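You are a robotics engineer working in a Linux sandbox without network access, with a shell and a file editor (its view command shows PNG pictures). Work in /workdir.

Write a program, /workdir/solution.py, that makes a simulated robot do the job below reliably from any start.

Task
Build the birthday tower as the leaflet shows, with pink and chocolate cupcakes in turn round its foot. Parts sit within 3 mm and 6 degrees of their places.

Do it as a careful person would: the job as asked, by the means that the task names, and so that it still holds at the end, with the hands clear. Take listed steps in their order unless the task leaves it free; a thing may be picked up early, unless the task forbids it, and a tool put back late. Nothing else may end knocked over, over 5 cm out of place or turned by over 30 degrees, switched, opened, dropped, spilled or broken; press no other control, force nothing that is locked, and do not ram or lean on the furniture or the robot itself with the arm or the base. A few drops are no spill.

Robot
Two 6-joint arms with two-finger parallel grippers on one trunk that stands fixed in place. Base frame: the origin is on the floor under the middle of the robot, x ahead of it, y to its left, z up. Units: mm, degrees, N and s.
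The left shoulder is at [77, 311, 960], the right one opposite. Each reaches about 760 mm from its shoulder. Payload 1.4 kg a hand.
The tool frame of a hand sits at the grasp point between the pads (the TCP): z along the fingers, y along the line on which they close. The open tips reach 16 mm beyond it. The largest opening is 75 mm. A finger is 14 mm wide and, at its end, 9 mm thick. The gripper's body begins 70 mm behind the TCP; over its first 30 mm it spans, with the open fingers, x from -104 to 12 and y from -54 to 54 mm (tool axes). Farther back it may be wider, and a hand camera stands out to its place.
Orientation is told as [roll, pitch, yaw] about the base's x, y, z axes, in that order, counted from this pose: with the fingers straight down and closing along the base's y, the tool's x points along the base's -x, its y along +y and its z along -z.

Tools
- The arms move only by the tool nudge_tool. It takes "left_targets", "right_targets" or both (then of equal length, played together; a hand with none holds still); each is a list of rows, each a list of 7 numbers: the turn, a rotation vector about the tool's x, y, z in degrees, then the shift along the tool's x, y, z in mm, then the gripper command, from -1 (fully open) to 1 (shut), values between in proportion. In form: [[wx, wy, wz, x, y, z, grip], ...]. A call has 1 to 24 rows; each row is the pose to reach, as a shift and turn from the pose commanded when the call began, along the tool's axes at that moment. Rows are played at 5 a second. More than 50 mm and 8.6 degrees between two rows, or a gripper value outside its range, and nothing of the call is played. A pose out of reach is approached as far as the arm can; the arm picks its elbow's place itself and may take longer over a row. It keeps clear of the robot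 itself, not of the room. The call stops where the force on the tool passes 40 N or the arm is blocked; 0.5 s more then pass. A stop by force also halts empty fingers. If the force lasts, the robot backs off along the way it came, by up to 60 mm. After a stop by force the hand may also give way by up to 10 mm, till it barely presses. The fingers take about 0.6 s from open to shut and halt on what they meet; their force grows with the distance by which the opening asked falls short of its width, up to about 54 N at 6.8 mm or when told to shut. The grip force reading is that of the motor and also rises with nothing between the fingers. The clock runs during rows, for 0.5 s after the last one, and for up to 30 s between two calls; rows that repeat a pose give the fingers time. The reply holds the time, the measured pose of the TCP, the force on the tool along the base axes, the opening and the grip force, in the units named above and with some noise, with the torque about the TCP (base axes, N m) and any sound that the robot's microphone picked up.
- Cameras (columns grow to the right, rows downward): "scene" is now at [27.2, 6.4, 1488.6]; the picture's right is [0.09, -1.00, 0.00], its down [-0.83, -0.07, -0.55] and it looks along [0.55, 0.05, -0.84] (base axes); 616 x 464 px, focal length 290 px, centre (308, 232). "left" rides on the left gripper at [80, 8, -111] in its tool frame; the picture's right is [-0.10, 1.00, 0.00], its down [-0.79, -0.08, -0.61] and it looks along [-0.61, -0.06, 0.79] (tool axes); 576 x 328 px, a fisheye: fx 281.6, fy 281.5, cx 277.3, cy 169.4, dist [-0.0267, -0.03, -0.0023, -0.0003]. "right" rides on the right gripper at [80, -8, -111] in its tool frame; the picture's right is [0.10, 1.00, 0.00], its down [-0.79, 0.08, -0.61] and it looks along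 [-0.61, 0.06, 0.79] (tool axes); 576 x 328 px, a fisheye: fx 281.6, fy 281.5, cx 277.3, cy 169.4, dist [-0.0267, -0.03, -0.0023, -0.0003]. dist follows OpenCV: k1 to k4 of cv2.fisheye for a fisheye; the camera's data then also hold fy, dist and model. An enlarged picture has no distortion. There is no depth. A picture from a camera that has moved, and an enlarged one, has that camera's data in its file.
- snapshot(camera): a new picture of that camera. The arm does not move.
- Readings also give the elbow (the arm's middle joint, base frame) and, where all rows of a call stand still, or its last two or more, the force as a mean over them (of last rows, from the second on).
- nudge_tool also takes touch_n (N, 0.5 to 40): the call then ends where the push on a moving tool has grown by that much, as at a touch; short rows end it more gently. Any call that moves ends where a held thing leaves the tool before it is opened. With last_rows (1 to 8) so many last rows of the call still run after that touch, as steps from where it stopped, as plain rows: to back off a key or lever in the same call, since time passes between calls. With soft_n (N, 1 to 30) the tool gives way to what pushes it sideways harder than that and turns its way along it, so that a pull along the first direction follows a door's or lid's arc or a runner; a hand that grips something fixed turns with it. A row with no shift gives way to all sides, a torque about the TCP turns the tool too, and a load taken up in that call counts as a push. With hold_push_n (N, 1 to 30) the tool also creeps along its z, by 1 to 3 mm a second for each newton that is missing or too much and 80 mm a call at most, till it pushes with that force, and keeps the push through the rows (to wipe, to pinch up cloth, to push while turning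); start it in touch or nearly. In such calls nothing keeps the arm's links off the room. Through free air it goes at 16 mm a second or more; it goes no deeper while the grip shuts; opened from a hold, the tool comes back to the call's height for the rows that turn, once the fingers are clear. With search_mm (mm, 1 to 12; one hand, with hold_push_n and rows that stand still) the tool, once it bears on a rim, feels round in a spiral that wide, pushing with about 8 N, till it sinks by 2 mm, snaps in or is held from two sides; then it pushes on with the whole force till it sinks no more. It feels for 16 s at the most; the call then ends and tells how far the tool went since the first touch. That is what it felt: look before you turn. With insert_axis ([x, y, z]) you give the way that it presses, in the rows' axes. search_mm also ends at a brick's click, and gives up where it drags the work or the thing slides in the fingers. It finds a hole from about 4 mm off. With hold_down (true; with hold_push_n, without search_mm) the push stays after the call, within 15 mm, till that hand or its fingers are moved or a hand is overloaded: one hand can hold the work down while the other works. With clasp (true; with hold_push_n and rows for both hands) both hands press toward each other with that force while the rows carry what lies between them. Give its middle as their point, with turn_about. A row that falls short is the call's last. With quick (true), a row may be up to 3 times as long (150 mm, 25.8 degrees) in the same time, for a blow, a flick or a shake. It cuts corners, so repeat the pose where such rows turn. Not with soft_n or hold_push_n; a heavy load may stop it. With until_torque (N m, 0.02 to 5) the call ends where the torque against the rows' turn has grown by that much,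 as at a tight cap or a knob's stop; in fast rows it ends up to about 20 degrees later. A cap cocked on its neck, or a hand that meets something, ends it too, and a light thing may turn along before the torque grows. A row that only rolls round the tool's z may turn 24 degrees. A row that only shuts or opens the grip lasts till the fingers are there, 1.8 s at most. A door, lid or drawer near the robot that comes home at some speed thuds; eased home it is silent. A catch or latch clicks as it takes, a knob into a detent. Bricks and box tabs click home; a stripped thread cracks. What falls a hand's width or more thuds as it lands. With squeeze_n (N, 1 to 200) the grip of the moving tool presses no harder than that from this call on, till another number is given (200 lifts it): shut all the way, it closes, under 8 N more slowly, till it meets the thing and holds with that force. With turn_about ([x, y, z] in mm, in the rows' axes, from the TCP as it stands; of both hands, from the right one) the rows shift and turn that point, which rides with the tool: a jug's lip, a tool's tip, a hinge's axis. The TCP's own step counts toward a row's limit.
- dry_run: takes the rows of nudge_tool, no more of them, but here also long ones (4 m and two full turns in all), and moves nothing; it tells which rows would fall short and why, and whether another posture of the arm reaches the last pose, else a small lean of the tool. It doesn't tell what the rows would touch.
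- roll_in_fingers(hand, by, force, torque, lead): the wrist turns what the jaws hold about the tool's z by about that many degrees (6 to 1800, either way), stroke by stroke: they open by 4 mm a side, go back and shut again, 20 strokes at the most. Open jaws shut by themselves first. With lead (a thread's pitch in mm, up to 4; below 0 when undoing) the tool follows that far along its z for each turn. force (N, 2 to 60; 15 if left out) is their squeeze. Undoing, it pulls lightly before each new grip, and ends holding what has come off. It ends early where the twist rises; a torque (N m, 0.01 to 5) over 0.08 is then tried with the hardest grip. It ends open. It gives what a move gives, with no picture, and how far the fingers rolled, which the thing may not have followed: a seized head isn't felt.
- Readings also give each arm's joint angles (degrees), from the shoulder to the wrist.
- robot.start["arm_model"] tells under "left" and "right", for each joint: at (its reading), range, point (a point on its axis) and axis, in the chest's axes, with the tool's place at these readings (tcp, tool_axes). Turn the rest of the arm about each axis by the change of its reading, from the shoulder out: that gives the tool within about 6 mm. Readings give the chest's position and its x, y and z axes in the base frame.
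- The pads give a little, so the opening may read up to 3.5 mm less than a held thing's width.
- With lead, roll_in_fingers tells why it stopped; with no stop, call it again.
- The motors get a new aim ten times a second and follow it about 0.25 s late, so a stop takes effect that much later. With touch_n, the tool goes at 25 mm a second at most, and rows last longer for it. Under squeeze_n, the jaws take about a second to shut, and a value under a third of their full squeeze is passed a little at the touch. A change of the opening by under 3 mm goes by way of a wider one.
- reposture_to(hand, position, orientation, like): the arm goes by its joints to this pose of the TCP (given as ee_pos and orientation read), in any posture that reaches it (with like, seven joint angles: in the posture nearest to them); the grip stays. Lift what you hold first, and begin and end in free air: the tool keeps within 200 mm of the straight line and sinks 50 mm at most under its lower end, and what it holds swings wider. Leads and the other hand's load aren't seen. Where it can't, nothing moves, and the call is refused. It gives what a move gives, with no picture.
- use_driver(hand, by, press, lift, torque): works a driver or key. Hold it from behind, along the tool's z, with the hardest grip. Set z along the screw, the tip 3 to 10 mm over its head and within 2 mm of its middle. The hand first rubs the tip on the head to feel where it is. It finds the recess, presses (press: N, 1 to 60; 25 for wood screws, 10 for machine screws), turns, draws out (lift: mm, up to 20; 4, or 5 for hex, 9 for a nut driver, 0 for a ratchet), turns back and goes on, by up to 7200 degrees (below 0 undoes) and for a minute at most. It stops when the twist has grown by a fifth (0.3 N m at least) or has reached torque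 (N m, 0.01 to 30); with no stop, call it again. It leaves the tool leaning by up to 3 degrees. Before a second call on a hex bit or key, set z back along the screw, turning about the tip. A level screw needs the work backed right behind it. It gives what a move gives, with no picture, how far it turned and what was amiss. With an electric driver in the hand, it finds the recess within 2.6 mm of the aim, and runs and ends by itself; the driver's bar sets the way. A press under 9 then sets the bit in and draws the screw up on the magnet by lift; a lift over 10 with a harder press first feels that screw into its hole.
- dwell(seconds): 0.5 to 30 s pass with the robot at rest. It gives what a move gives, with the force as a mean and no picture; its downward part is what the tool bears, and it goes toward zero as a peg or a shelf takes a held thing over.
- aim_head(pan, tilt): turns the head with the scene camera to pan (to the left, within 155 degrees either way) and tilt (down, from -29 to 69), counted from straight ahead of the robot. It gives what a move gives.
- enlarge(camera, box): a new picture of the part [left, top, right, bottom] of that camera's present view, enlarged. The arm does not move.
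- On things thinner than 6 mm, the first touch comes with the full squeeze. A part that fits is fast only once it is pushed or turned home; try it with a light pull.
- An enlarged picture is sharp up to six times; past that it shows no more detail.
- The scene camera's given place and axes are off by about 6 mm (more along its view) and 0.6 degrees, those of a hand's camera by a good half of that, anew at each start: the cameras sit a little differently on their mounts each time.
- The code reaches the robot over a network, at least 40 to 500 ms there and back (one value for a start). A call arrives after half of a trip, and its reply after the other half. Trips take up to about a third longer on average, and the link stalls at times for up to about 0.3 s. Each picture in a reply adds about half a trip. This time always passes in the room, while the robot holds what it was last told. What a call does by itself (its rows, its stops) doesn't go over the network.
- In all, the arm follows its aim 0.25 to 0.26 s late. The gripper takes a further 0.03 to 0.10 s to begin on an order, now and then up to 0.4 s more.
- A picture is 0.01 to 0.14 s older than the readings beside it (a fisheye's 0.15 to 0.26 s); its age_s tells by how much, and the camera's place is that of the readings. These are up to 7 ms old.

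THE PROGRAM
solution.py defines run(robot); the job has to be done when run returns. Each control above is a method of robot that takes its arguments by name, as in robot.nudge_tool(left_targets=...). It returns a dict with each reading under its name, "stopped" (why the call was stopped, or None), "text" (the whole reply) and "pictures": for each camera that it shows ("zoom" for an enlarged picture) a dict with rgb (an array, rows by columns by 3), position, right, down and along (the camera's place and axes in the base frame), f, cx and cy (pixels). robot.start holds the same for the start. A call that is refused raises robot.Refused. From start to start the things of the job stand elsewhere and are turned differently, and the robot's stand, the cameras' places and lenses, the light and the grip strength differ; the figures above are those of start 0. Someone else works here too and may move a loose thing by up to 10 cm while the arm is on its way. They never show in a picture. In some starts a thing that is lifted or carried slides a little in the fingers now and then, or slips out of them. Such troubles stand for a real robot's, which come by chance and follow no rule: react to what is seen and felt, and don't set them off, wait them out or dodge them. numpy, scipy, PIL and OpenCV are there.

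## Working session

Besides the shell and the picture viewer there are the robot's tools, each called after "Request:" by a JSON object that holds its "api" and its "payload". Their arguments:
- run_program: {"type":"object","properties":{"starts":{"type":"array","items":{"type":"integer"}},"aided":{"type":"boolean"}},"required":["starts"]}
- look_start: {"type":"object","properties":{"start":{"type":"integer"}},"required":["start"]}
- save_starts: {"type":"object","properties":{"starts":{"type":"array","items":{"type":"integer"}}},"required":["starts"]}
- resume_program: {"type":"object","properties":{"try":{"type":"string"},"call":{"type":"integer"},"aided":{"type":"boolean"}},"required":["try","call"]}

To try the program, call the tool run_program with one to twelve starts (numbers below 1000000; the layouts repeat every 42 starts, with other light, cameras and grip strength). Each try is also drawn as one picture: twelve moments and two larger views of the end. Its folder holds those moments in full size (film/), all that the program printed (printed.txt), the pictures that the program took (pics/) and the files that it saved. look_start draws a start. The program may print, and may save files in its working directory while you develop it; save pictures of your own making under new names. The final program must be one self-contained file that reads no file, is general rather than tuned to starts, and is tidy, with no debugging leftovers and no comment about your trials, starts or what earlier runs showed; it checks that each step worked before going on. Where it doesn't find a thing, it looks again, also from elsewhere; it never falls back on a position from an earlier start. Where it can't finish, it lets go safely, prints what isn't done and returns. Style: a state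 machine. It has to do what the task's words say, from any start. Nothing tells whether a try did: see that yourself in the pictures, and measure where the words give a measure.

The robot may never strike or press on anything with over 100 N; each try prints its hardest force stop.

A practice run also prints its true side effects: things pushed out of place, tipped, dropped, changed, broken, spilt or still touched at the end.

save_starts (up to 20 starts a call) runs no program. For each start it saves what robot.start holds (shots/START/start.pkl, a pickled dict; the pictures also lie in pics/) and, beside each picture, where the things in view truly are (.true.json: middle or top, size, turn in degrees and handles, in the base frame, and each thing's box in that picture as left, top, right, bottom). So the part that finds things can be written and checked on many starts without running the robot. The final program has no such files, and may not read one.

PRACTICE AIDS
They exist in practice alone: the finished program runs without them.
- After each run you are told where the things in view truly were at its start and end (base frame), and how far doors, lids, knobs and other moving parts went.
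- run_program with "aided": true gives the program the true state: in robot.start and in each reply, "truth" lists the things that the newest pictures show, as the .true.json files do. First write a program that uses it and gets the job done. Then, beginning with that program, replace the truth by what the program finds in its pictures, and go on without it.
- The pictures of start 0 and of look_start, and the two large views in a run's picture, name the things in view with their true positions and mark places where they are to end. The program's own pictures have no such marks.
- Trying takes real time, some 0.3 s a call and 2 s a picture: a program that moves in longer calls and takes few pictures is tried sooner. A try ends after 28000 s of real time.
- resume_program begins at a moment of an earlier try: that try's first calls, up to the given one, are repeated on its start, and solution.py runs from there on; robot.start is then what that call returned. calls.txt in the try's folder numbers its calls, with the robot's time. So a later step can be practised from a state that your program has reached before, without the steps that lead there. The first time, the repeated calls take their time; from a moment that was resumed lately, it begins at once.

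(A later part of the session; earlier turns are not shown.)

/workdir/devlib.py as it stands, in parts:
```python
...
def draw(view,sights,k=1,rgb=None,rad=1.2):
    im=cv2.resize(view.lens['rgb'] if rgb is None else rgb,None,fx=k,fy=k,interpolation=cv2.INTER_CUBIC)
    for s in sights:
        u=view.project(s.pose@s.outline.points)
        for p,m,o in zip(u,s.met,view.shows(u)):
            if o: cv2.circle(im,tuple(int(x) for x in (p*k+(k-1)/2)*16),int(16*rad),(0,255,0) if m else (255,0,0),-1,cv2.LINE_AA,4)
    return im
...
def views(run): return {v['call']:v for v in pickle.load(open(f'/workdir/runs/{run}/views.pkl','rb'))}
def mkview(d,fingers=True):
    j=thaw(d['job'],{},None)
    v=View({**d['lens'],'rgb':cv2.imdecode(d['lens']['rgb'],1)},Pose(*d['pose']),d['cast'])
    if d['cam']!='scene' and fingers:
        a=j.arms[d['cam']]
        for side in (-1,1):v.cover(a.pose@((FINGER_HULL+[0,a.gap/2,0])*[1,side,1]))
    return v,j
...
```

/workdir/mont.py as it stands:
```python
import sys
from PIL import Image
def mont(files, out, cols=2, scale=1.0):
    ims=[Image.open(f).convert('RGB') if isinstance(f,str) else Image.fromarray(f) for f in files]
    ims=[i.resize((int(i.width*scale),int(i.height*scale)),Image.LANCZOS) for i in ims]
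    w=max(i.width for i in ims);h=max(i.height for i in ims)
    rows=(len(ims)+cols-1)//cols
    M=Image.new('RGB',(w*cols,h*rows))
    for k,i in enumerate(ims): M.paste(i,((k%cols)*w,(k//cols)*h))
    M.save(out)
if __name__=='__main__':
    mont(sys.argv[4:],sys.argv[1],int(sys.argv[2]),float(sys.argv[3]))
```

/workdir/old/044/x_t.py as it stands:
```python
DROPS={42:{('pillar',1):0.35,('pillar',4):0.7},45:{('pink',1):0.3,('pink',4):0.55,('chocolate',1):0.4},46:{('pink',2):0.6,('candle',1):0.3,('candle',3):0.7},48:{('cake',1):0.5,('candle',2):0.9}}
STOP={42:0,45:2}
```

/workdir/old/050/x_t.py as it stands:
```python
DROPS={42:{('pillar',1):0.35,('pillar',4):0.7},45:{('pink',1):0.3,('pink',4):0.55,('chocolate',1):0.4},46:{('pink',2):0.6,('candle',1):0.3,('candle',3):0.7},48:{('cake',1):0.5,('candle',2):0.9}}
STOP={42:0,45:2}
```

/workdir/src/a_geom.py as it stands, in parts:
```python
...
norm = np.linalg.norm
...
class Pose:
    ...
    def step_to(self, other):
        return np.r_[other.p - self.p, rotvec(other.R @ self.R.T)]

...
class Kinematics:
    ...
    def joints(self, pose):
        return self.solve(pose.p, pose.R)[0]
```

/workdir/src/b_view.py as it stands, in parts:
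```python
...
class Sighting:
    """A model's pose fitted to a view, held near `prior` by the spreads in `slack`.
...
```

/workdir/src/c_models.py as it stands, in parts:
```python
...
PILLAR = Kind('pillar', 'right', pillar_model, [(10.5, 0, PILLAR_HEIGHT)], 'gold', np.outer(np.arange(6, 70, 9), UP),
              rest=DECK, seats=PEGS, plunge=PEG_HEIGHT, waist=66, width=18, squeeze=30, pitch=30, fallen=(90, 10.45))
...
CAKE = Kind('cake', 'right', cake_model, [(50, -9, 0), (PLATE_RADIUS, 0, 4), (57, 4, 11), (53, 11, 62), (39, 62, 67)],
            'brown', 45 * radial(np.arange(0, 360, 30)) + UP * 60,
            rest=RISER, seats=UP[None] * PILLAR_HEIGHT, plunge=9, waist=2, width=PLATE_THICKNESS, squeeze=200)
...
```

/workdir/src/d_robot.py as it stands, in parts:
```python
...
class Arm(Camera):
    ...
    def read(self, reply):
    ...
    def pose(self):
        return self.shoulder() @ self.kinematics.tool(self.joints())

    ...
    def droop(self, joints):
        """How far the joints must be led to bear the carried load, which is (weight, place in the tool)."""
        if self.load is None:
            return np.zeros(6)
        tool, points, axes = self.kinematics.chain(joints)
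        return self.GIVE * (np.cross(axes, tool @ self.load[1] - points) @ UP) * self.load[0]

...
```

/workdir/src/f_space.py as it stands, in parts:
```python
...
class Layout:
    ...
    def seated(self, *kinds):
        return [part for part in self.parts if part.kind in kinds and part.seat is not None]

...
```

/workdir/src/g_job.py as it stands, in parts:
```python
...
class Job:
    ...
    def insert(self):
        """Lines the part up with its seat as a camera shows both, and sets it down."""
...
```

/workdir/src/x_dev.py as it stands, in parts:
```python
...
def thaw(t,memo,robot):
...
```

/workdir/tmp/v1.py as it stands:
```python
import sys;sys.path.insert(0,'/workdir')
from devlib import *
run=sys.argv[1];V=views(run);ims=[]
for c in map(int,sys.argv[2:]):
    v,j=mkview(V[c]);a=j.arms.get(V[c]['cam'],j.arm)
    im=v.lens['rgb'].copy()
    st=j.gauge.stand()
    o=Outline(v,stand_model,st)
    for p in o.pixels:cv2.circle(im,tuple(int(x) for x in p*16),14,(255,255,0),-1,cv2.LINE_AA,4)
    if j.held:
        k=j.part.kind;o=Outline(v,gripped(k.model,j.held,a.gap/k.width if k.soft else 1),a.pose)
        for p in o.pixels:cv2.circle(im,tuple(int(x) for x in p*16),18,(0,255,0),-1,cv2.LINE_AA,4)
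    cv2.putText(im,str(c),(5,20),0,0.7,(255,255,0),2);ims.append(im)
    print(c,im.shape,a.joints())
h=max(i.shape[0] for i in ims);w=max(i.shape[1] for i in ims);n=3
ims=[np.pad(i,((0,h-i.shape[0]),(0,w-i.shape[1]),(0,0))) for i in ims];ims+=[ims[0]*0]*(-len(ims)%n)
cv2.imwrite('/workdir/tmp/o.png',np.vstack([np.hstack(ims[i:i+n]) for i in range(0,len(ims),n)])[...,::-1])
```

```bash
cd /workdir; export OMP_NUM_THREADS=1; cat devlib.py | head -40; cat > tmp/q1.py <<'E'
import sys;sys.path.insert(0,'/workdir')
from devlib import *
import glob
for run in ['057_start20','052_start20']:
    V=views(run)
    for c in sorted(V):
        v=V[c]
        if c<420:continue
        j=thaw(v['job'],{},None)
        if j.held and j.part.kind is CAKE:
            a=j.arms['right'];print(run,c,a.joints(),a.sag,a.friction,a.pose.p,a.droop(a.joints()))
print(a.kinematics.__dict__)
E
python tmp/q1.py; sed -n '/class Kinematics/,$p' src/a_geom.py
```

```text
import pickle,glob,sys,time,os
for _f in sorted(glob.glob('/workdir/src/[a-k]_*.py')): exec(compile(open(_f).read(),_f,'exec'))
from dev import *
from mont import mont
np.set_printoptions(precision=2,suppress=True,linewidth=200)
def start(s): return pickle.load(open(f'/workdir/shots/{s}/start.pkl','rb'))
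def tool_read(r,side): return Pose(r[side+'_ee_pos'],Rotation.from_euler('xyz',r[side+'_orientation'],degrees=True).as_matrix()@FINGERS_DOWN)
def draw(view,sights,k=1,rgb=None,rad=1.2):
    im=cv2.resize(view.lens['rgb'] if rgb is None else rgb,None,fx=k,fy=k,interpolation=cv2.INTER_CUBIC)
    for s in sights:
        u=view.project(s.pose@s.outline.points)
        for p,m,o in zip(u,s.met,view.shows(u)):
            if o: cv2.circle(im,tuple(int(x) for x in (p*k+(k-1)/2)*16),int(16*rad),(0,255,0) if m else (255,0,0),-1,cv2.LINE_AA,4)
    return im
def crop(im,view,pts,k=1,pad=25):
    u=view.project(np.array(pts))*k;a=np.maximum(u.min(0)-pad,0).astype(int);b=(u.max(0)+pad).astype(int)
    return im[a[1]:b[1],a[0]:b[0]]
_d=open('/workdir/src/x_dev.py').read()
exec(_d[_d.index('def freeze'):_d.index('def mark')]);exec(_d[_d.index('class _Spy'):_d.index('_settle=')])
def note(*a): print(*[np.round(x,2) if isinstance(x,(np.ndarray,float)) else x for x in a])
def views(run): return {v['call']:v for v in pickle.load(open(f'/workdir/runs/{run}/views.pkl','rb'))}
def mkview(d,fingers=True):
    j=thaw(d['job'],{},None)
    v=View({**d['lens'],'rgb':cv2.imdecode(d['lens']['rgb'],1)},Pose(*d['pose']),d['cast'])
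    if d['cam']!='scene' and fingers:
        a=j.arms[d['cam']]
        for side in (-1,1):v.cover(a.pose@((FINGER_HULL+[0,a.gap/2,0])*[1,side,1]))
    return v,j
PANOS=[0,4,6,11,12,15,17,18,5,8,9,2]
def pano(s):
    d=pickle.load(open(f'/workdir/runs/011_start{s}/pano.pkl','rb'));im=d['pic']['rgb']+1.;tiles=[im[j*464:j*464+464,i*616:i*616+616] for j in range(2) for i in range(3)]
    for k in (0,2,3,4,5):tiles[k]*=np.median(tiles[k-3][-1]/tiles[k][0] if k>2 else tiles[1][:,-(k>0)]/tiles[k][:,-(k==0)])
    d['pic']['rgb']=np.clip(im,0,255).astype('u1');return View(d['pic'],camera_pose(d['pic']),d['cast']),d['t0']
def pano2(s):
    f=f'/workdir/tmp/pose{s}.pkl';v,T=pano(s)
    if not os.path.exists(f):
        S=spot_stand(v);t=T[0];tp=upright(*t['centre'][:2],DECK,S.pose.yaw-wrap(S.pose.yaw-t['yaw'],90))
        P=tp@S.pose.inv()@v.pose;pickle.dump((P.p,P.R),open(f,'wb'))
    v.pose=Pose(*pickle.load(open(f,'rb')));return v,T
class _R:
057_start20 502 [ 51.05  55.84 113.92 -76.53 137.33 -88.02] [-0.34  0.14 -1.36  0.16 -0.29 -0.19] [0.22 0.75 0.62 0.5  0.6  0.35] [494.91 -10.51 877.02] [ 0.   -1.07 -0.52 -2.13  0.22 -2.21]
057_start20 503 [ 51.05  55.84 113.92 -76.53 137.33 -88.02] [-0.34  0.14 -1.36  0.16 -0.29 -0.19] [0.22 0.75 0.62 0.5  0.6  0.35] [494.91 -10.51 877.02] [ 0.   -1.07 -0.52 -2.13  0.22 -2.21]
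057_start20 529 [ 49.81  56.97 113.87 -79.33 135.62 -88.29] [-0.35  0.07 -0.97  0.23 -0.09  0.53] [0.23 0.88 0.6  0.61 0.58 0.44] [501.31 -15.79 875.56] [ 0.   -1.08 -0.53 -2.23  0.1  -2.22]
057_start20 530 [ 49.81  56.97 113.87 -79.33 135.62 -88.29] [-0.35  0.07 -0.97  0.23 -0.09  0.53] [0.23 0.88 0.6  0.61 0.58 0.44] [501.31 -15.79 875.56] [ 0.   -1.08 -0.53 -2.23  0.1  -2.22]
052_start20 428 [  4.81  57.28 111.19 -77.57  39.07  89.71] [-0.07 -0.15 -0.16 -0.3  -0.1   0.32] [0.24 0.72 0.62 0.51 0.4  0.31] [ 544.67 -102.8   881.44] [ 0.   -1.06 -0.5  -1.87 -0.06  2.21]
{'zero': array([ 0.,  0., 90., 90., 90.,  0.]), 'limits': array([[-148.,  173.],
       [ -88.,  118.],
       [   2.,  170.],
       [ -88.,   88.],
       [   2.,  178.],
       [-118.,  118.]]), 'points': array([[  60.  , -299.7 ,  919.1 ],
       [  80.01, -299.7 ,  960.  ],
       [  80.05, -299.7 , 1223.98],
       [ 325.03, -299.7 , 1283.96],
       [ 325.01, -299.7 , 1209.95],
       [ 325.01, -299.7 , 1209.95]]), 'axes': array([[ 0.,  0.,  1.],
       [-0.,  1.,  0.],
       [-0.,  1., -0.],
       [-0.,  1., -0.],
       [-1., -0., -0.],
       [ 0., -0., -1.]]), 'tip': <devlib.Pose object at 0x7f0c78adc170>, 'base': array([  60. , -299.7,  919.1]), 'wrist': array([ -44.03,   -0.04, -166.23]), 'signs': array([ 1.,  1.,  1.,  1., -1., -1.])}
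class Kinematics:
    """A turning base, three parallel joints and a two-joint wrist."""

    JOINTS = [0, 1, 3, 4, 5, 6]
    HOME = np.array([0.0, 0.0, 90.0, 90.0, 90.0, 0.0])
    STRAIGHT, FOLDED = 14.0, 170.0      # the elbow's angle with the arm stretched out, and touching itself

    def __init__(self, model, chest):
        self.zero = np.array(model['at'])[self.JOINTS]
        self.limits = np.array(model['range'])[self.JOINTS]
        self.limits[2, 1] = self.FOLDED
        self.points = np.array(model['point'])[self.JOINTS] + chest
        self.axes = np.array(model['axis'])[self.JOINTS]
        self.axes /= norm(self.axes, axis=1)[:, None]
        self.tip = Pose(np.array(model['tcp']) + chest,
                        Rotation.from_matrix(np.array(model['tool_axes']).T).as_matrix())
        # Restate the chain at HOME, where all its axes lie along those of the base.
        self.tip, self.points, axes = self.chain(self.HOME)
        self.tip.R, self.axes, self.zero = np.round(self.tip.R), np.round(axes), self.HOME
        self.base = self.points[0]
        self.points[1:, 1] = self.base[1]
        self.points[4:] = [self.points[5, 0], self.base[1], self.points[4, 2]]
        self.wrist = self.tip.inv() @ self.points[5]
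        self.signs = self.axes[range(6), [2, 1, 1, 1, 0, 2]]

    def chain(self, q):
        """The tool's pose, and a point and the direction of each joint's axis."""
        link, points, axes = Pose(), [], []
        for point, axis, angle in zip(self.points, self.axes, q - self.zero):
            points.append(link @ point)
            axes.append(link.R @ axis)
            turn = rot(axis * angle)
            link = link @ Pose(point - turn @ point, turn)
        return link @ self.tip, np.array(points), np.array(axes)

    def tool(self, q):
        return self.chain(q)[0]

    def solve(self, p, R):
        """Joint angles for arrays of tool poses, and the degrees left to the nearest limit."""
        wrist = p + R @ self.wrist - self.base
        turn = np.arctan2(wrist[..., 1], wrist[..., 0])
        c, s, D = np.cos(turn)[..., None], np.sin(turn)[..., None], R @ self.tip.R.T
        ahead, aside = c * D[..., 0, :] + s * D[..., 1, :], c * D[..., 1, :] - s * D[..., 0, :]
        pitch = np.arctan2(ahead[..., 2], D[..., 2, 2])
        side = -np.arcsin(np.clip(aside[..., 2], -1, 1))
        roll = np.arctan2(aside[..., 0], aside[..., 1])
        # In the arm's plane a point is the complex number up + 1j * ahead.
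        flat = (self.points - self.base) @ [1j, 0, 1]
        upper, fore, hand = np.diff(flat[1:5])
        span = wrist[..., 2] + 1j * norm(wrist[..., :2], axis=-1) - hand * np.exp(1j * pitch) - flat[1]
        cosine = (abs(span) ** 2 - abs(upper) ** 2 - abs(fore) ** 2) / (2 * abs(upper * fore))
        bend = np.degrees(np.arccos(np.clip(cosine, -1, 1)))
        elbow = np.radians(bend) - np.angle(fore / upper)
        shoulder = np.angle(span / (upper + fore * np.exp(1j * elbow)))
        turns = np.stack([turn, shoulder, elbow, pitch - shoulder - elbow, side, roll], -1)
        q = self.zero + self.signs * wrap(np.degrees(turns))
        room = np.minimum(q - self.limits[:, 0], self.limits[:, 1] - q).min(-1)
        return q, np.minimum(room, np.where(cosine < 1, bend - 16, -16 - 100 * (cosine - 1)))

    def wrist_points(self, joints, p, R):
        """The middles of the two bulky wrist motors."""
        turns = (joints - self.zero) * self.signs
        ahead, pitch = radial(turns[..., 0]), np.radians(turns[..., 1:4].sum(-1))[..., None]
        top, back = ahead * np.cos(pitch) - UP * np.sin(pitch), ahead * np.sin(pitch) + UP * np.cos(pitch)
        wrist = p + R @ self.wrist
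        return np.stack([wrist + 55 * top, wrist + norm(self.points[4] - self.points[3]) * back], -2)

    def joints(self, pose):
        return self.solve(pose.p, pose.R)[0]
```

```bash
cd /workdir; export OMP_NUM_THREADS=1; grep -n "plan cake" runs/057_start20/notes.txt; python tmp/v1.py 057_start20 490 502 503 529 530 591; sed -n 195,251p src/c_models.py
```

```text
437:485 817 plan cake [ 630.28 -387.11  785.  ] 0 4.52 0.0
520:587 992 plan cake [ 652.45 -408.9   785.  ] 0 4.52 0.0
553:607 1032 plan cake [ 668.57 -422.68  785.  ] 0 5.78 0.0
490 (576, 576, 3) [ 17.35  61.36  87.88 -25.03 142.96 -61.15]
502 (464, 616, 3) [ 51.05  55.84 113.92 -76.53 137.33 -88.02]
503 (576, 576, 3) [ 51.05  55.84 113.92 -76.53 137.33 -88.02]
529 (464, 616, 3) [ 49.81  56.97 113.87 -79.33 135.62 -88.29]
530 (576, 576, 3) [ 49.81  56.97 113.87 -79.33 135.62 -88.29]
591 (576, 576, 3) [ 13.28  62.44  96.84 -49.98 133.19 -75.27]
    waist: float            # the height at which it is gripped
    width: float
    squeeze: float
    pitch: float = 0.0      # the lean of the hand that suits it best
    fallen: tuple = None    # the tilt of its axis and the height of its origin when it lies on its side
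    soft: bool = False

    @property
    def lying(self):
        """Its pose on its side, with the middle of its colour over the origin."""
        turn = rot([0, self.fallen[0], 0])
        return Pose([-(turn @ self.marks.mean(0))[0], 0, self.fallen[1]], turn)

    @property
    def gaps(self):
        """The opening of the fingers when they hold it, and when they are clear of it."""
        return self.width - 7 * self.soft, self.width + 13

    @property
    def radius(self):
        return max(body[0] for body in self.bodies)

    @property
    def height(self):
        return self.bodies[-1][2]

    @property
    def middle(self):
        return UP * self.height / 2

    @property
    def lift(self):
        """How far it is raised from its place before it is carried off."""
        return self.height + 8 if self.soft else self.plunge + 12

    def hull(self, pose):
        return pose @ np.concatenate([radius * radial(np.arange(0, 360, 30)) + UP * height
                                      for radius, *ends in self.bodies for height in ends])


ICING = np.r_[9 * radial(np.arange(0, 360, 60)) + UP * 39, [UP * 45]]
PILLAR = Kind('pillar', 'right', pillar_model, [(10.5, 0, PILLAR_HEIGHT)], 'gold', np.outer(np.arange(6, 70, 9), UP),
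              rest=DECK, seats=PEGS, plunge=PEG_HEIGHT, waist=66, width=18, squeeze=30, pitch=30, fallen=(90, 10.45))
PINK = Kind('pink cupcake', 'left', pink_model, [(19, 0, 9), (23, 9, 31), (18, 31, 43), (11, 43, 51)], 'pink', ICING,
            rest=TABLE + 4, seats=RINGS[::2], plunge=5.2, waist=22, width=45.3, squeeze=3, pitch=25,
            fallen=(76.6, 16.8), soft=True)
CHOCOLATE = replace(PINK, name='chocolate cupcake', model=chocolate_model, colour='brown',
                    marks=np.r_[ICING, ICING - UP * 15], seats=RINGS[1::2])
CAKE = Kind('cake', 'right', cake_model, [(50, -9, 0), (PLATE_RADIUS, 0, 4), (57, 4, 11), (53, 11, 62), (39, 62, 67)],
            'brown', 45 * radial(np.arange(0, 360, 30)) + UP * 60,
            rest=RISER, seats=UP[None] * PILLAR_HEIGHT, plunge=9, waist=2, width=PLATE_THICKNESS, squeeze=200)
CANDLE = Kind('candle', 'right', candle_model, [(2, -17, 0), (7, 0, 9), (4, 9, 66)], 'blue', np.outer(np.arange(6, 56, 3.6), UP),
              rest=DECK, seats=ROSETTES + UP * ROSETTE_HEIGHT, plunge=17, waist=40, width=8, squeeze=20, pitch=32,
              fallen=(94, 7.7))
STEPS = [PILLAR, PINK, CHOCOLATE, CAKE, CANDLE]
```

View /workdir/tmp/o.png

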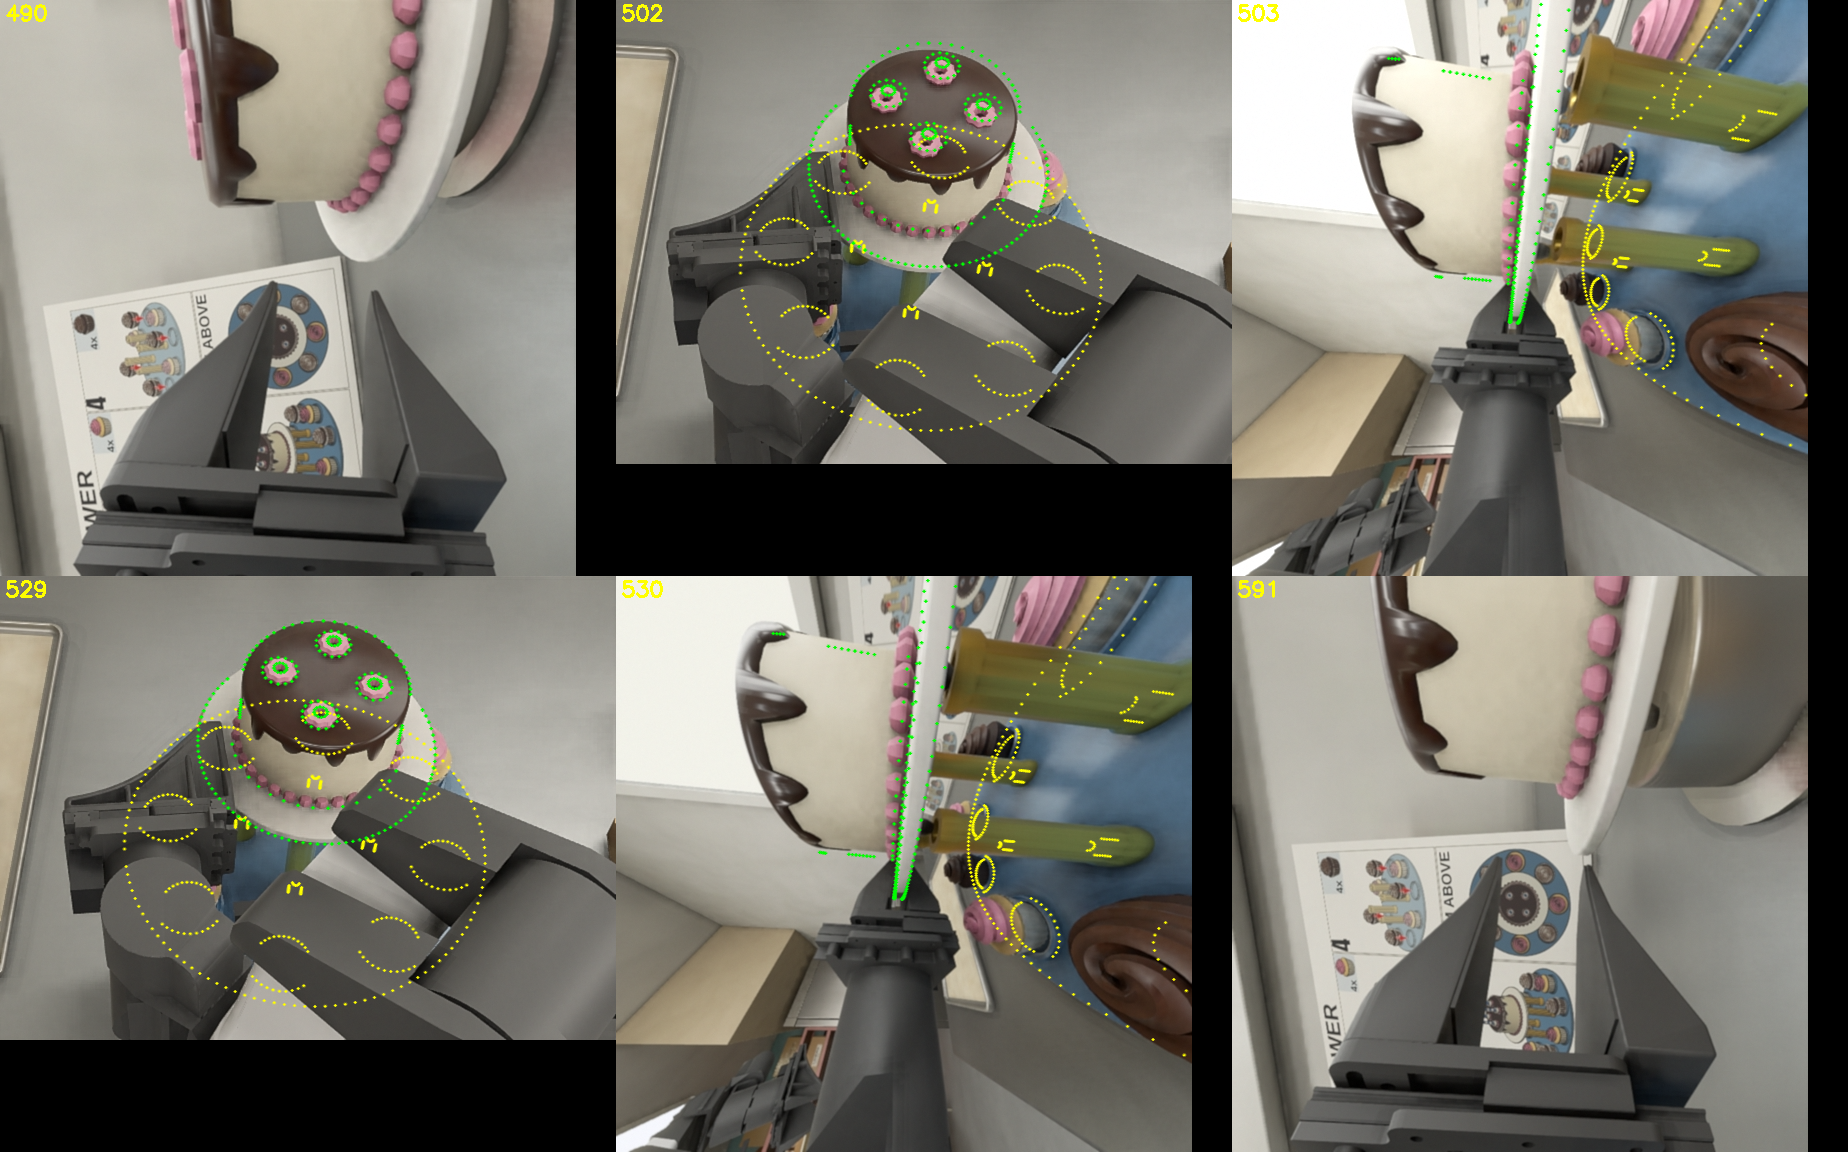

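```bash
cd /workdir; export OMP_NUM_THREADS=1; cat > tmp/q2.py <<'E'
import sys;sys.path.insert(0,'/workdir')
from devlib import *
import glob
ims=[]
for d in sorted(glob.glob('runs/0[45]*_start*')):
    run=d[5:]
    try:t=open(d+'/notes.txt').read()
    except:continue
    calls=[int(l.split()[0]) for l in t.split('\n') if ' pillars [' in l]
    if not calls:continue
    try:V=views(run)
    except Exception as e:print(run,e);continue
    for c in calls:
        try:v,j=mkview(V[c])
        except Exception as e:print(run,e);continue
        S=[Sighting(v,pillar_model,j.layout.pose(p),[6,6,6,0.5,0.5,3],(14,10,7,5,3)) for p in j.layout.seated(PILLAR)]
        print(run,c,j.arm.joints().round())
        for s,p in zip(S,j.layout.seated(PILLAR)):print('   ',round(s.share,2),j.layout.pose(p).step_to(s.pose)[:3],round(norm(s.pose.p-v.pose.p)))
        if run=='057_start20':ims.append(draw(v,S,1.5))
cv2.imwrite('tmp/o.png',np.hstack(ims)[...,::-1])
E
python tmp/q2.py 2>&1 | tail -50; for d in runs/05[127]_start*; do echo $d $(awk '/STATE fetch_cake/{f=1} /placed/{if(f){print;exit}} f' $d/notes.txt | grep -e above -e 'stand scene' -e 'insert \[' -e placed| cut -d' ' -f3- | tr -s ' ' | tr '\n' ' '); done | cut -c1-260
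```

```text
044_start51 403 [ 48.  56. 114. -79. 111. -89.]
    0.41 [ -7.01  -4.19 -10.  ] 187
    0.56 [ 6.5   1.99 -1.05] 203
    0.87 [0.94 0.02 1.23] 144
    0.71 [ 1.89 -1.2   2.05] 159
044_start51 424 [ 47.  57. 113. -79. 111. -89.]
    0.31 [-10.26  -5.71  -8.79] 181
    0.72 [ 8.83  2.13 -2.89] 202
    0.89 [ 1.33 -0.6   1.35] 140
    0.69 [ 2.08 -2.06  2.25] 154
044_start51 445 [ 47.  59. 112. -82. 112. -91.]
    0.45 [ -8.83  -5.13 -11.61] 182
    0.7 [10.2   4.35 -3.07] 203
    0.78 [ 0.34 -0.37  5.04] 134
    0.71 [ 2.66 -0.48  1.4 ] 153
051_start50 441 [ 48.  73.  67. -45. 168. -85.]
    0.89 [1.37 0.12 1.57] 172
    0.72 [ 16.55  -6.   -10.71] 227
    0.75 [ 0.11 -0.45  1.89] 146
    0.65 [ 6.34 -5.83 -5.44] 196
052_start26 390 [ 55.  56. 113. -76. 142. -88.]
    0.75 [14.77 -1.93 -7.81] 216
    0.82 [ 2.68 -2.46  1.41] 164
    0.57 [7.13 0.39 0.38] 190
    0.88 [ 2.74 -1.9   1.19] 145
057_start20 503 [ 51.  56. 114. -77. 137. -88.]
    0.62 [ 0.47 -1.39  2.67] 179
    0.95 [ 9.24 -1.5  -3.98] 207
    0.79 [-0.91 -0.62  2.84] 137
    1.0 [-0.28 -1.62  2.67] 159
057_start20 530 [ 50.  57. 114. -79. 136. -88.]
    0.33 [-0.19 -0.78  1.91] 174
    0.92 [11.91 -1.08 -5.36] 201
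    0.85 [-0.96 -1.38  3.26] 130
    0.96 [ 0.29 -1.74  3.53] 149
runs/051_start43 above 0.91 [ -4.61 -12.96 -0. 0.1 -0.73 -1.13] stand scene 0.97 [-0.54 -0.28 0.69 0.26 0.25 0.03] insert [ 0.54 -0.1 1.73] [-0.19 0.75 -0.27] placed 0.92 [ 0.68 -0.18 0.81 -0.13 -0.45 0.57]
runs/051_start50 above 0.82 [-8.68 2.04 -0. 0.57 -0.51 3.63] stand scene 0.39 [-0.79 0.87 -0.17 -0.89 0.31 -0.14] insert [1.22 1.47 2.7 ] [-0.01 0.34 0. ] placed 0.9 [ 0.82 0.7 0.42 -0.12 0.05 -0.09]
runs/051_start52 above 0.97 [-3.82 -2.18 -0. -0.24 -0.47 -1.89] stand scene 0.99 [-0.6 -0.33 0.47 0.12 0.52 -0.05] insert [1.17 0.08 1.1 ] [-0.33 0.24 -0.14] placed 0.98 [ 0.03 0.05 0.46 0.05 -0.25 0.26]
runs/051_start53 above 0.95 [-2.35 -1.08 -0. 0.06 -0.81 0.09] stand scene 0.99 [-0.43 -0.3 0.6 -0.06 0.06 -0.04] insert [2.45 0.31 3. ] [-0.14 0.69 -0.17] placed 0.97 [ 0.94 0.05 0.18 -0. -0.12 0.26]
runs/051_start54 above 0.95 [-1.81 -5.05 -0. -0.29 -0.97 -0.02] stand scene 0.96 [-0.14 -0.13 0.26 0.17 -0.12 0.07] insert [-0.48 -0.2 2.21] [-0.28 0.6 -0.06] placed 0.98 [-0.05 -0.39 0.07 -0.1 -0.36 0.02]
runs/051_start56 above 0.93 [-3.48 -2.28 -0. -0.35 -0.7 -1.88] stand scene 0.98 [-0.34 -0.25 0.2 -0.01 0.21 -0.05] insert [0.91 0.66 0.59] [-0.03 0.5 -0.06] placed 0.96 [ 0.21 0.44 -0.02 -0.08 -0.2 0.12]
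runs/051_start57 above 0.94 [-1.3 -1.17 -0. -0.33 -0.86 -1.15] stand scene 0.99 [-0.68 -0.31 0.83 -0.06 0.32 -0.12] insert [1.84 0.31 2.82] [-0.32 0.59 0.05] placed 0.96 [ 0.88 0.16 0.47 -0.05 -0.04 0.04]
runs/051_start58 above 0.94 [-4.05 -4.92 -0. -0.16 -0.91 -3.26] stand scene 0.98 [ 0.12 -0.05 -0.16 -0.03 -0.16 -0.02] insert [ 1.06 -0.25 2.23] [-0.21 0.51 -0.07] placed 0.94 [ 0.61 -0.28 0.05 0. -0.12 0.07]
runs/051_start59 above 0.98 [-2.03 -1.15 0. 0.05 0.18 -1.32] stand scene 0.99 [-0.38 -0.2 0.28 0.06 0.26 -0.15] insert [0.15 0.43 0.44] [-0.14 0.03 -0.04] placed 0.98 [-0.5 0.23 0.61 -0.07 -0.15 0.1 ]
runs/051_start60 above 0.97 [-6.15 -8.75 -0. -0.47 -1.2 -1.57] stand scene 0.98 [-0.19 -0.17 0.5 -0.26 -0.12 -0.11] insert [2.06 0.69 2.29] [-0.38 0.62 0.06] placed 0.97 [ 1.22 0.14 -0.1 -0.09 -0.35 -0.18]
runs/052_start20 above 0.97 [-4.05 -2.32 -0. -0.41 -0.74 -1.72] stand scene 0.97 [-0.9 -0.07 0.85 0.27 0.32 -0.08] insert [1.96 0.39 2.69] [-0.27 1.27 -0.31] placed 0.99 [ 0.96 0.1 0.24 -0.06 -0.26 0.51]
runs/052_start21 above 0.94 [-4.09 -2.2 -0. -0.06 -1.08 -5.77] stand scene 0.98 [-0.75 -0.36 0.74 0.12 0.39 -0.04] insert [ 0.12 -0.14 1.9 ] [-0.35 0.39 -0.12] placed 0.95 [ 0.68 0.07 0.67 -0.05 -0.26 0.04]
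runs/052_start22
runs/052_start23 above 0.96 [-4.15 -4.11 -0. -0.24 -0.85 -0.56] stand scene 0.98 [-0.23 -0.12 0.01 0.16 0.28 -0.02] insert [1.01 0.35 2.2 ] [-0.24 0.84 -0.25] placed 0.97 [ 0.73 0.51 -0.14 -0. -0.4 0.56]
runs/052_start24 above 0.93 [-5.26 -7.22 -0. 0.05 -0.24 -0.39] stand scene 0.99 [-0.85 0.06 0.93 -0.02 0.16 -0.09] insert [ 1.25 -0.48 1.68] [-0.15 0.2 -0.29] placed 0.94 [ 1.01 0.06 0.63 -0.18 -0.27 -0.12]
runs/052_start25 above 0.95 [-1.89 -4.31 -0. -0.24 -1.03 0.05] stand scene 0.99 [-0.46 -0.27 0.51 -0. 0.13 -0.1 ] insert [1.39 0.76 2.07] [-0.39 0.85 0.13] placed 0.97 [ 1.25 0.37 -0.42 0.06 -0.32 0.12]
runs/052_start26 above 0.83 [-6.76 -0.43 -0. 0.59 0.29 3.81] stand scene 0.25 [ 0.01 0.32 0.07 0.13 0.02 -0.02] insert [0.67 1.48 3.03] [-0.21 0.58 0.11] placed 0.84 [ 1.44 -0.59 -0.14 0.08 -0.26 0.08]
runs/052_start27 above 0.96 [-0.59 -2.85 -0. -0.23 -0.5 -0.05] stand scene 0.98 [-0.65 -0.34 0.85 -0.04 0.13 -0.13] insert [0.79 0.8 1.73] [-0.1 0.5 0.04] placed 0.97 [ 0.96 0.35 0.12 0.02 -0.17 0.21]
runs/052_start28 above 0.93 [-3.1 -3.02 -0. -0.3 -0.78 -1.01] stand scene 0.98 [-0.53 -0.31 0.59 0.06 0.29 -0.04] insert [2.13 0.55 1.28] [-0.08 0.5 0.16] placed 0.96 [ 1.46 0.31 -0.17 -0.04 -0.38 0.18]
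runs/052_start29 above 0.94 [-1.43 -3.47 -0. -0.34 -1.02 -1.96] stand scene 1.0 [-0.7 -0.55 0.91 -0.1 0.13 -0.16] insert [1.51 0.28 1.71] [-0.15 0.59 0.04] placed 0.94 [ 1.71 0.54 -0.13 -0.03 -0.17 0.16]
runs/057_start20 above 0.81 [-4.51 2.22 -0. 0.45 0.52 -0.78] stand scene 0.21 [-0.22 0.34 -0.2 0.05 -0.03 0.16] above 0.83 [-0.01 0.02 -0. 0.2 -0.03 -0.1 ] stand scene 0.18 [-1.18 -0.32 0.74 0.67 0.03 -0. ]
runs/057_start21 above 0.92 [-3.43 -1.91 -0. -0.16 -1.14 -0.57] stand scene 0.98 [-0.72 -0.33 0.53 0.25 0.42 -0.02] insert [1.49 0.58 2.28] [-0.37 0.87 0.03] placed 0.94 [ 0.32 0.39 0.7 -0.09 -0.38 0.13]
runs/057_start22 above 0.98 [-2.91 -1.65 -0.01 -0.34 -0.75 -0.93] stand scene 0.9 [-0.82 -0.25 0.93 -0.11 0.12 -0.07] insert [1.82 0.44 2.14] [-0.05 0.48 0.05] placed 0.99 [ 1.2 0.23 0.4 -0.03 -0.25 0.24]
runs/057_start24 above 0.94 [-7.52 -8.64 -0. -0.07 -0.74 -1.1 ] stand scene 0.98 [-0.56 0.03 0.48 0.07 0.09 -0.06] insert [0.95 0.71 1.94] [-0.26 0.12 0.1 ] placed 0.93 [ 1.11 0.41 0.75 -0.17 -0.29 0.1 ]
runs/057_start43 above 0.93 [-6. -7.97 -0. -0.12 -0.87 -0.72] stand scene 0.97 [-0.52 -0.28 0.41 0.17 0.21 0. ] insert [ 0.5 -0. 2.67] [-0.2 0.49 -0.36] placed 0.94 [ 0.85 -0.48 0.89 -0.06 -0.44 0.49]
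runs/057_start61 above 0.96 [-5.29 -2.57 -0. -0.34 -0.54 -1.37] stand scene 1.0 [-0.53 -0.27 0.52 0.06 0.33 -0.11] insert [2.36 0.41 2.68] [-0.43 0.25 -0.06] placed 0.97 [ 0.79 -0.27 0.72 0.02 -0.15 0.21]
runs/057_start63 above 0.95 [-2.51 -2.56 -0. 0.08 -0.53 -0.62] stand scene 0.98 [-0.54 -0.42 0.37 0.09 0.33 0.01] insert [1.43 0.32 2.24] [-0.21 0.44 0.05] placed 0.96 [-0.1 0.14 1.1 0.01 -0.26 0.29]
runs/057_start64 above 0.96 [-3.28 -2.91 -0. -0.45 -0.88 -1.99] stand scene 0.9 [-1.06 -0.19 1.33 -0.16 0.07 -0.12] insert [1.39 0.67 3.01] [-0.33 0.42 -0.11] placed 0.97 [ 0.76 0.29 0.65 -0.05 -0.21 -0.22]
```

View /workdir/tmp/o.png

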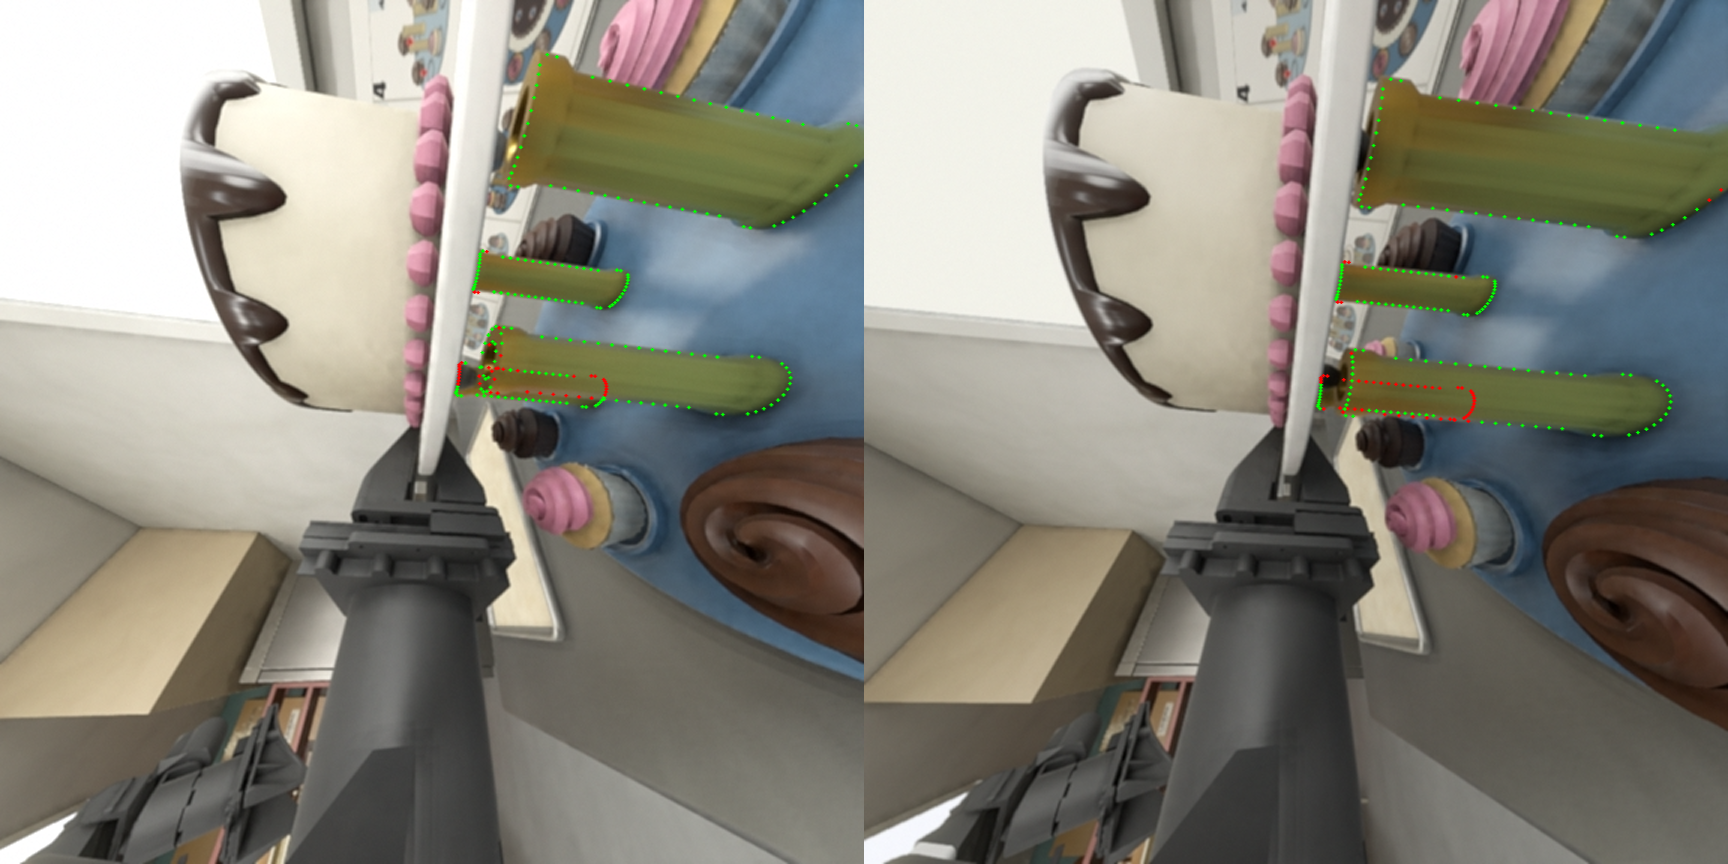

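```bash
cd /workdir; cat src/x_t.py src/x_poll.py; cat tmp/hd2.py; grep -h "P42.5:200" runs/062_start*/notes.txt | cut -c1-200 | head -60
```

```text
def at_cups(j):
    j.arms['right'].calibrated=True
    j.survey();j.calibrate();j.survey()
    arm=j.use('left');L=j.layout
    for part in sorted(L.loose(PINK,CHOCOLATE),key=lambda p:p.pose.p[0]):
        kind=part.kind
        fam=holds(kind)[1];tools=[part.pose@h for h in fam]
        pick=merit(arm,[[t,backed(t),t+UP*kind.lift] for t in tools],kind.gaps,L.blocks(part))-awkwardness(arm,tools)
        if pick.max()<0:continue
        hold=fam[pick.argmax()]
        def goto():
            view=arm.look(part.pose@kind.middle,70)
            s=best_sighting(view,kind.model,sweep(view,kind.model,part.pose,22,2,(0,)),[8,8,3,0.3,0.3,10])
            note('CUP',kind.name,part.pose.p,s.share,part.pose.step_to(s.pose)[:3])
            if s.share<0.45:return False
            part.pose=Pose(s.pose.p,part.pose.R);tool=part.pose@hold
            arm.move(backed(tool,12),tool,speed=70);arm.settle(tool,tolerance=1.0)
            return True
        try:
            arm.set_gap(kind.gaps[1]);j.travel(arm,backed(part.pose@hold))
            if goto():yield arm,part,goto
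            arm.set_gap(kind.gaps[1]);arm.move(backed(arm.pose),speed=50)
        except Setback as e:
            note('SETBACK',e);arm.set_gap(kind.gaps[1])
            with suppress(Setback):arm.move(arm.pose+UP*30)
MODES=['P42.5:200','W41.5:200','P42.5:3','P41.5:3'];REPS=12
def experiment(j):
    modes=cycle(MODES)
    for arm,part,goto in at_cups(j):
        F=lambda:j.robot.last['left_grasp_force'];mode=next(modes);g,q=map(float,mode[1:].split(':'))
        try:
            for rep in range(REPS):
                if rep%4==3:
                    arm.move(backed(arm.pose),speed=60)
                    if not goto():break
                if rep%4==3 or not rep:tool=arm.pose
                log=[];st=False
                def lg():log.append('%.1f/%.1f'%(arm.gap,F()))
                if mode[0]=='W':
                    arm.move(tool+UP*45,speed=60);arm.set_gap(g,q);arm.move(tool,speed=30,free=False);lg()
                    note('WEDGE',tool.step_to(arm.pose),j.robot.last['left_force'])
                else:arm.set_gap(g,q);lg()
                arm.wait();lg()
                if q<200:arm.play_rows([[0]*6+[arm.grip]],squeeze_n=200)
                else:arm.wait()
                lg()
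                for goal in (tool+UP*40,tool+UP*0.5):
                    try:arm.move(goal,speed=40)
                    except Setback:st='mv'
                    lg()
                note('HOLD',mode,*log,'STOP'*bool(st));arm.set_gap(58)
        except Setback as e:note('SETBACK',e)
def at_cups(j):
    j.arms['right'].calibrated=True
    j.survey();j.calibrate();j.survey()
    arm=j.use('left');L=j.layout
    for part in sorted(L.loose(PINK,CHOCOLATE),key=lambda p:p.pose.p[0]):
        kind=part.kind
        fam=holds(kind)[1];tools=[part.pose@h for h in fam]
        pick=merit(arm,[[t,backed(t),t+UP*kind.lift] for t in tools],kind.gaps,L.blocks(part))-awkwardness(arm,tools)
        if pick.max()<0:continue
        hold=fam[pick.argmax()]
        def goto():
            view=arm.look(part.pose@kind.middle,70)
            s=best_sighting(view,kind.model,sweep(view,kind.model,part.pose,22,2,(0,)),[8,8,3,0.3,0.3,10])
            note('CUP',kind.name,part.pose.p,s.share,part.pose.step_to(s.pose)[:3])
            if s.share<0.45:return False
            part.pose=Pose(s.pose.p,part.pose.R);tool=part.pose@hold
            arm.move(backed(tool,12),tool,speed=70);arm.settle(tool,tolerance=1.0)
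            return True
        try:
            arm.set_gap(kind.gaps[1]);j.travel(arm,backed(part.pose@hold))
            if goto():yield arm,part,goto
            arm.set_gap(kind.gaps[1]);arm.move(backed(arm.pose),speed=50)
        except Setback as e:
            note('SETBACK',e);arm.set_gap(kind.gaps[1])
            with suppress(Setback):arm.move(arm.pose+UP*30)
import sys,glob,numpy as np,collections
for run in sorted(sum([glob.glob('/workdir/runs/'+a+'_*') for a in sys.argv[1:]],[])):
    row=[];last=None;print(run[-11:])
    for l in list(open(run+'/notes.txt'))+['0 0 HOLD end 0/0 0/0 0/0']:
        w=l.split()
        if len(w)>3 and w[2]=='CUP':cup=w[3][:4]+' '+' '.join(l[l.index('[')+1:].split()[:2])
        if len(w)>3 and w[2]=='HOLD':
            v=np.array([[float(x) for x in p.split('/')] for p in w[4:] if '/' in p])
            if w[3]!=last:
                if row:print(' ',last,name,':',*row)
                row=[];last=w[3];name=cup
            odd=np.ptp(v[2:,0])>0.4 or 'STOP' in l or v[:,0].min()<38 or v[-2,1]<0.5
            row.append('<'+' '.join(w[4:])+'>' if odd else '%.1f/%.1f'%(v[-1,0],v[2:,1].mean())+'*'*int(abs(v[1,0]-v[2,0])>0.4))
        elif 'SETBACK' in l or 'Error' in l:print('  ',l.strip()[:120])
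43 91 HOLD P42.5:200 46.1/0.1 42.4/1.8 42.4/1.3 42.4/1.9 42.4/1.1 
49 99 HOLD P42.5:200 42.7/1.8 42.7/1.5 42.7/1.4 42.7/1.2 42.7/1.1 STOP
55 110 HOLD P42.5:200 45.7/0.1 42.6/1.3 42.6/1.6 42.6/1.6 42.6/1.0 
65 127 HOLD P42.5:200 45.3/0.1 42.3/1.4 42.3/1.5 42.3/1.2 42.3/1.2 
71 139 HOLD P42.5:200 42.7/1.1 42.7/1.5 42.7/1.3 42.7/1.6 42.7/1.1 
77 149 HOLD P42.5:200 45.2/0.1 42.7/1.0 42.7/0.5 42.7/1.3 42.7/0.6 
83 160 HOLD P42.5:200 45.4/0.2 42.6/0.6 42.6/1.0 42.6/0.8 42.6/0.9 
94 179 HOLD P42.5:200 45.1/0.0 42.5/0.9 42.5/0.8 42.5/1.0 42.5/1.2 
100 190 HOLD P42.5:200 42.6/1.0 42.6/0.0 42.6/1.2 42.6/0.7 42.6/0.4 
106 200 HOLD P42.5:200 45.6/0.1 42.6/0.8 42.6/0.4 42.6/0.8 42.6/1.1 
112 211 HOLD P42.5:200 45.4/0.1 42.8/0.9 42.8/1.0 42.8/0.5 42.8/1.6 
122 229 HOLD P42.5:200 42.8/0.5 42.8/0.9 42.8/1.3 42.8/0.9 42.8/0.9 
464 842 HOLD P42.5:200 42.6/0.8 42.6/1.5 42.6/1.6 42.6/1.2 42.9/2.6 
471 855 HOLD P42.5:200 45.5/0.0 42.6/2.0 42.6/1.4 42.6/1.2 42.6/1.3 
478 867 HOLD P42.5:200 45.8/0.0 42.5/1.5 42.4/1.5 42.4/1.7 42.4/1.7 
491 888 HOLD P42.5:200 42.9/1.3 42.9/0.9 42.9/1.3 42.9/1.4 42.9/1.1 STOP
499 902 HOLD P42.5:200 46.1/0.1 42.5/1.0 42.5/1.3 42.5/1.6 42.5/1.4 
507 916 HOLD P42.5:200 42.7/1.1 42.7/1.8 42.7/1.0 42.7/1.3 42.7/1.2 
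514 929 HOLD P42.5:200 45.0/0.1 43.0/1.4 42.9/1.1 42.9/0.9 42.9/1.2 
530 956 HOLD P42.5:200 45.7/0.1 42.7/1.2 42.4/1.6 42.4/1.1 42.4/1.6 
536 965 HOLD P42.5:200 42.6/1.5 42.6/1.1 42.6/1.3 42.6/1.4 42.6/1.0 STOP
543 977 HOLD P42.5:200 45.1/0.1 42.5/1.5 42.5/1.2 42.5/1.6 42.5/1.0 
551 992 HOLD P42.5:200 42.5/0.6 42.5/0.5 42.5/1.3 42.5/0.8 42.5/0.9 
571 1026 HOLD P42.5:200 42.0/1.8 42.0/1.8 42.0/1.7 42.0/2.0 42.3/1.5 
44 91 HOLD P42.5:200 46.0/0.1 41.7/2.9 42.6/1.0 42.6/1.1 42.8/1.2 
50 102 HOLD P42.5:200 42.7/1.3 42.7/1.3 42.7/0.9 42.7/0.6 42.7/1.9 
56 112 HOLD P42.5:200 46.0/0.1 41.7/3.5 42.6/1.4 42.6/0.9 42.6/0.9 
68 131 HOLD P42.5:200 42.6/0.5 42.6/1.1 42.6/0.8 42.6/1.4 42.7/1.4 
74 142 HOLD P42.5:200 45.9/0.1 42.1/0.9 42.1/0.6 42.1/1.5 42.1/1.4 
81 154 HOLD P42.5:200 42.7/1.3 42.7/1.0 42.7/1.4 42.7/1.2 42.7/1.1 
87 164 HOLD P42.5:200 42.8/1.5 42.8/1.0 42.8/0.5 42.8/1.0 42.8/1.2 
97 180 HOLD P42.5:200 44.2/4.1 42.5/1.1 42.5/1.5 42.5/1.2 42.5/0.6 
103 190 HOLD P42.5:200 42.5/1.4 42.1/1.2 42.1/0.8 42.1/1.3 42.1/1.2 
110 203 HOLD P42.5:200 42.7/1.1 42.8/0.5 42.8/0.9 42.7/1.0 42.8/1.6 
116 213 HOLD P42.5:200 44.6/4.9 42.4/9.1 40.5/2.5 43.2/0.8 43.2/0.5 
127 230 HOLD P42.5:200 46.1/0.6 41.5/4.7 44.9/0.7 42.4/0.8 42.4/1.2 
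454 792 HOLD P42.5:200 42.8/1.4 42.8/1.2 42.8/1.4 42.8/1.5 42.8/1.0 
460 802 HOLD P42.5:200 42.9/1.6 42.9/1.3 42.9/0.8 42.9/0.5 42.9/1.6 
466 813 HOLD P42.5:200 45.3/0.0 42.5/1.0 42.5/1.1 42.5/1.3 42.5/1.2 
477 830 HOLD P42.5:200 42.7/1.0 42.7/0.9 42.7/1.2 42.6/0.5 42.6/0.7 
483 840 HOLD P42.5:200 45.2/0.2 42.5/0.8 42.5/1.0 42.5/0.5 42.5/0.7 
489 850 HOLD P42.5:200 42.5/0.9 42.5/1.5 42.5/1.5 42.5/1.4 42.5/1.3 
495 860 HOLD P42.5:200 42.8/1.9 42.8/0.8 42.8/1.0 42.8/1.1 42.8/0.6 
505 877 HOLD P42.5:200 44.7/0.0 42.3/1.4 42.3/1.6 42.3/1.1 42.3/1.2 
511 887 HOLD P42.5:200 42.7/1.3 42.7/1.5 42.7/0.6 42.7/1.4 42.7/1.2 
517 897 HOLD P42.5:200 42.8/0.7 42.8/1.2 42.8/0.8 42.8/0.3 42.8/1.0 
523 908 HOLD P42.5:200 45.8/1.8 42.8/2.0 42.9/1.1 42.9/1.0 42.9/0.9 
535 927 HOLD P42.5:200 46.1/0.1 41.3/2.4 42.1/1.5 42.1/1.0 42.1/1.6 
```

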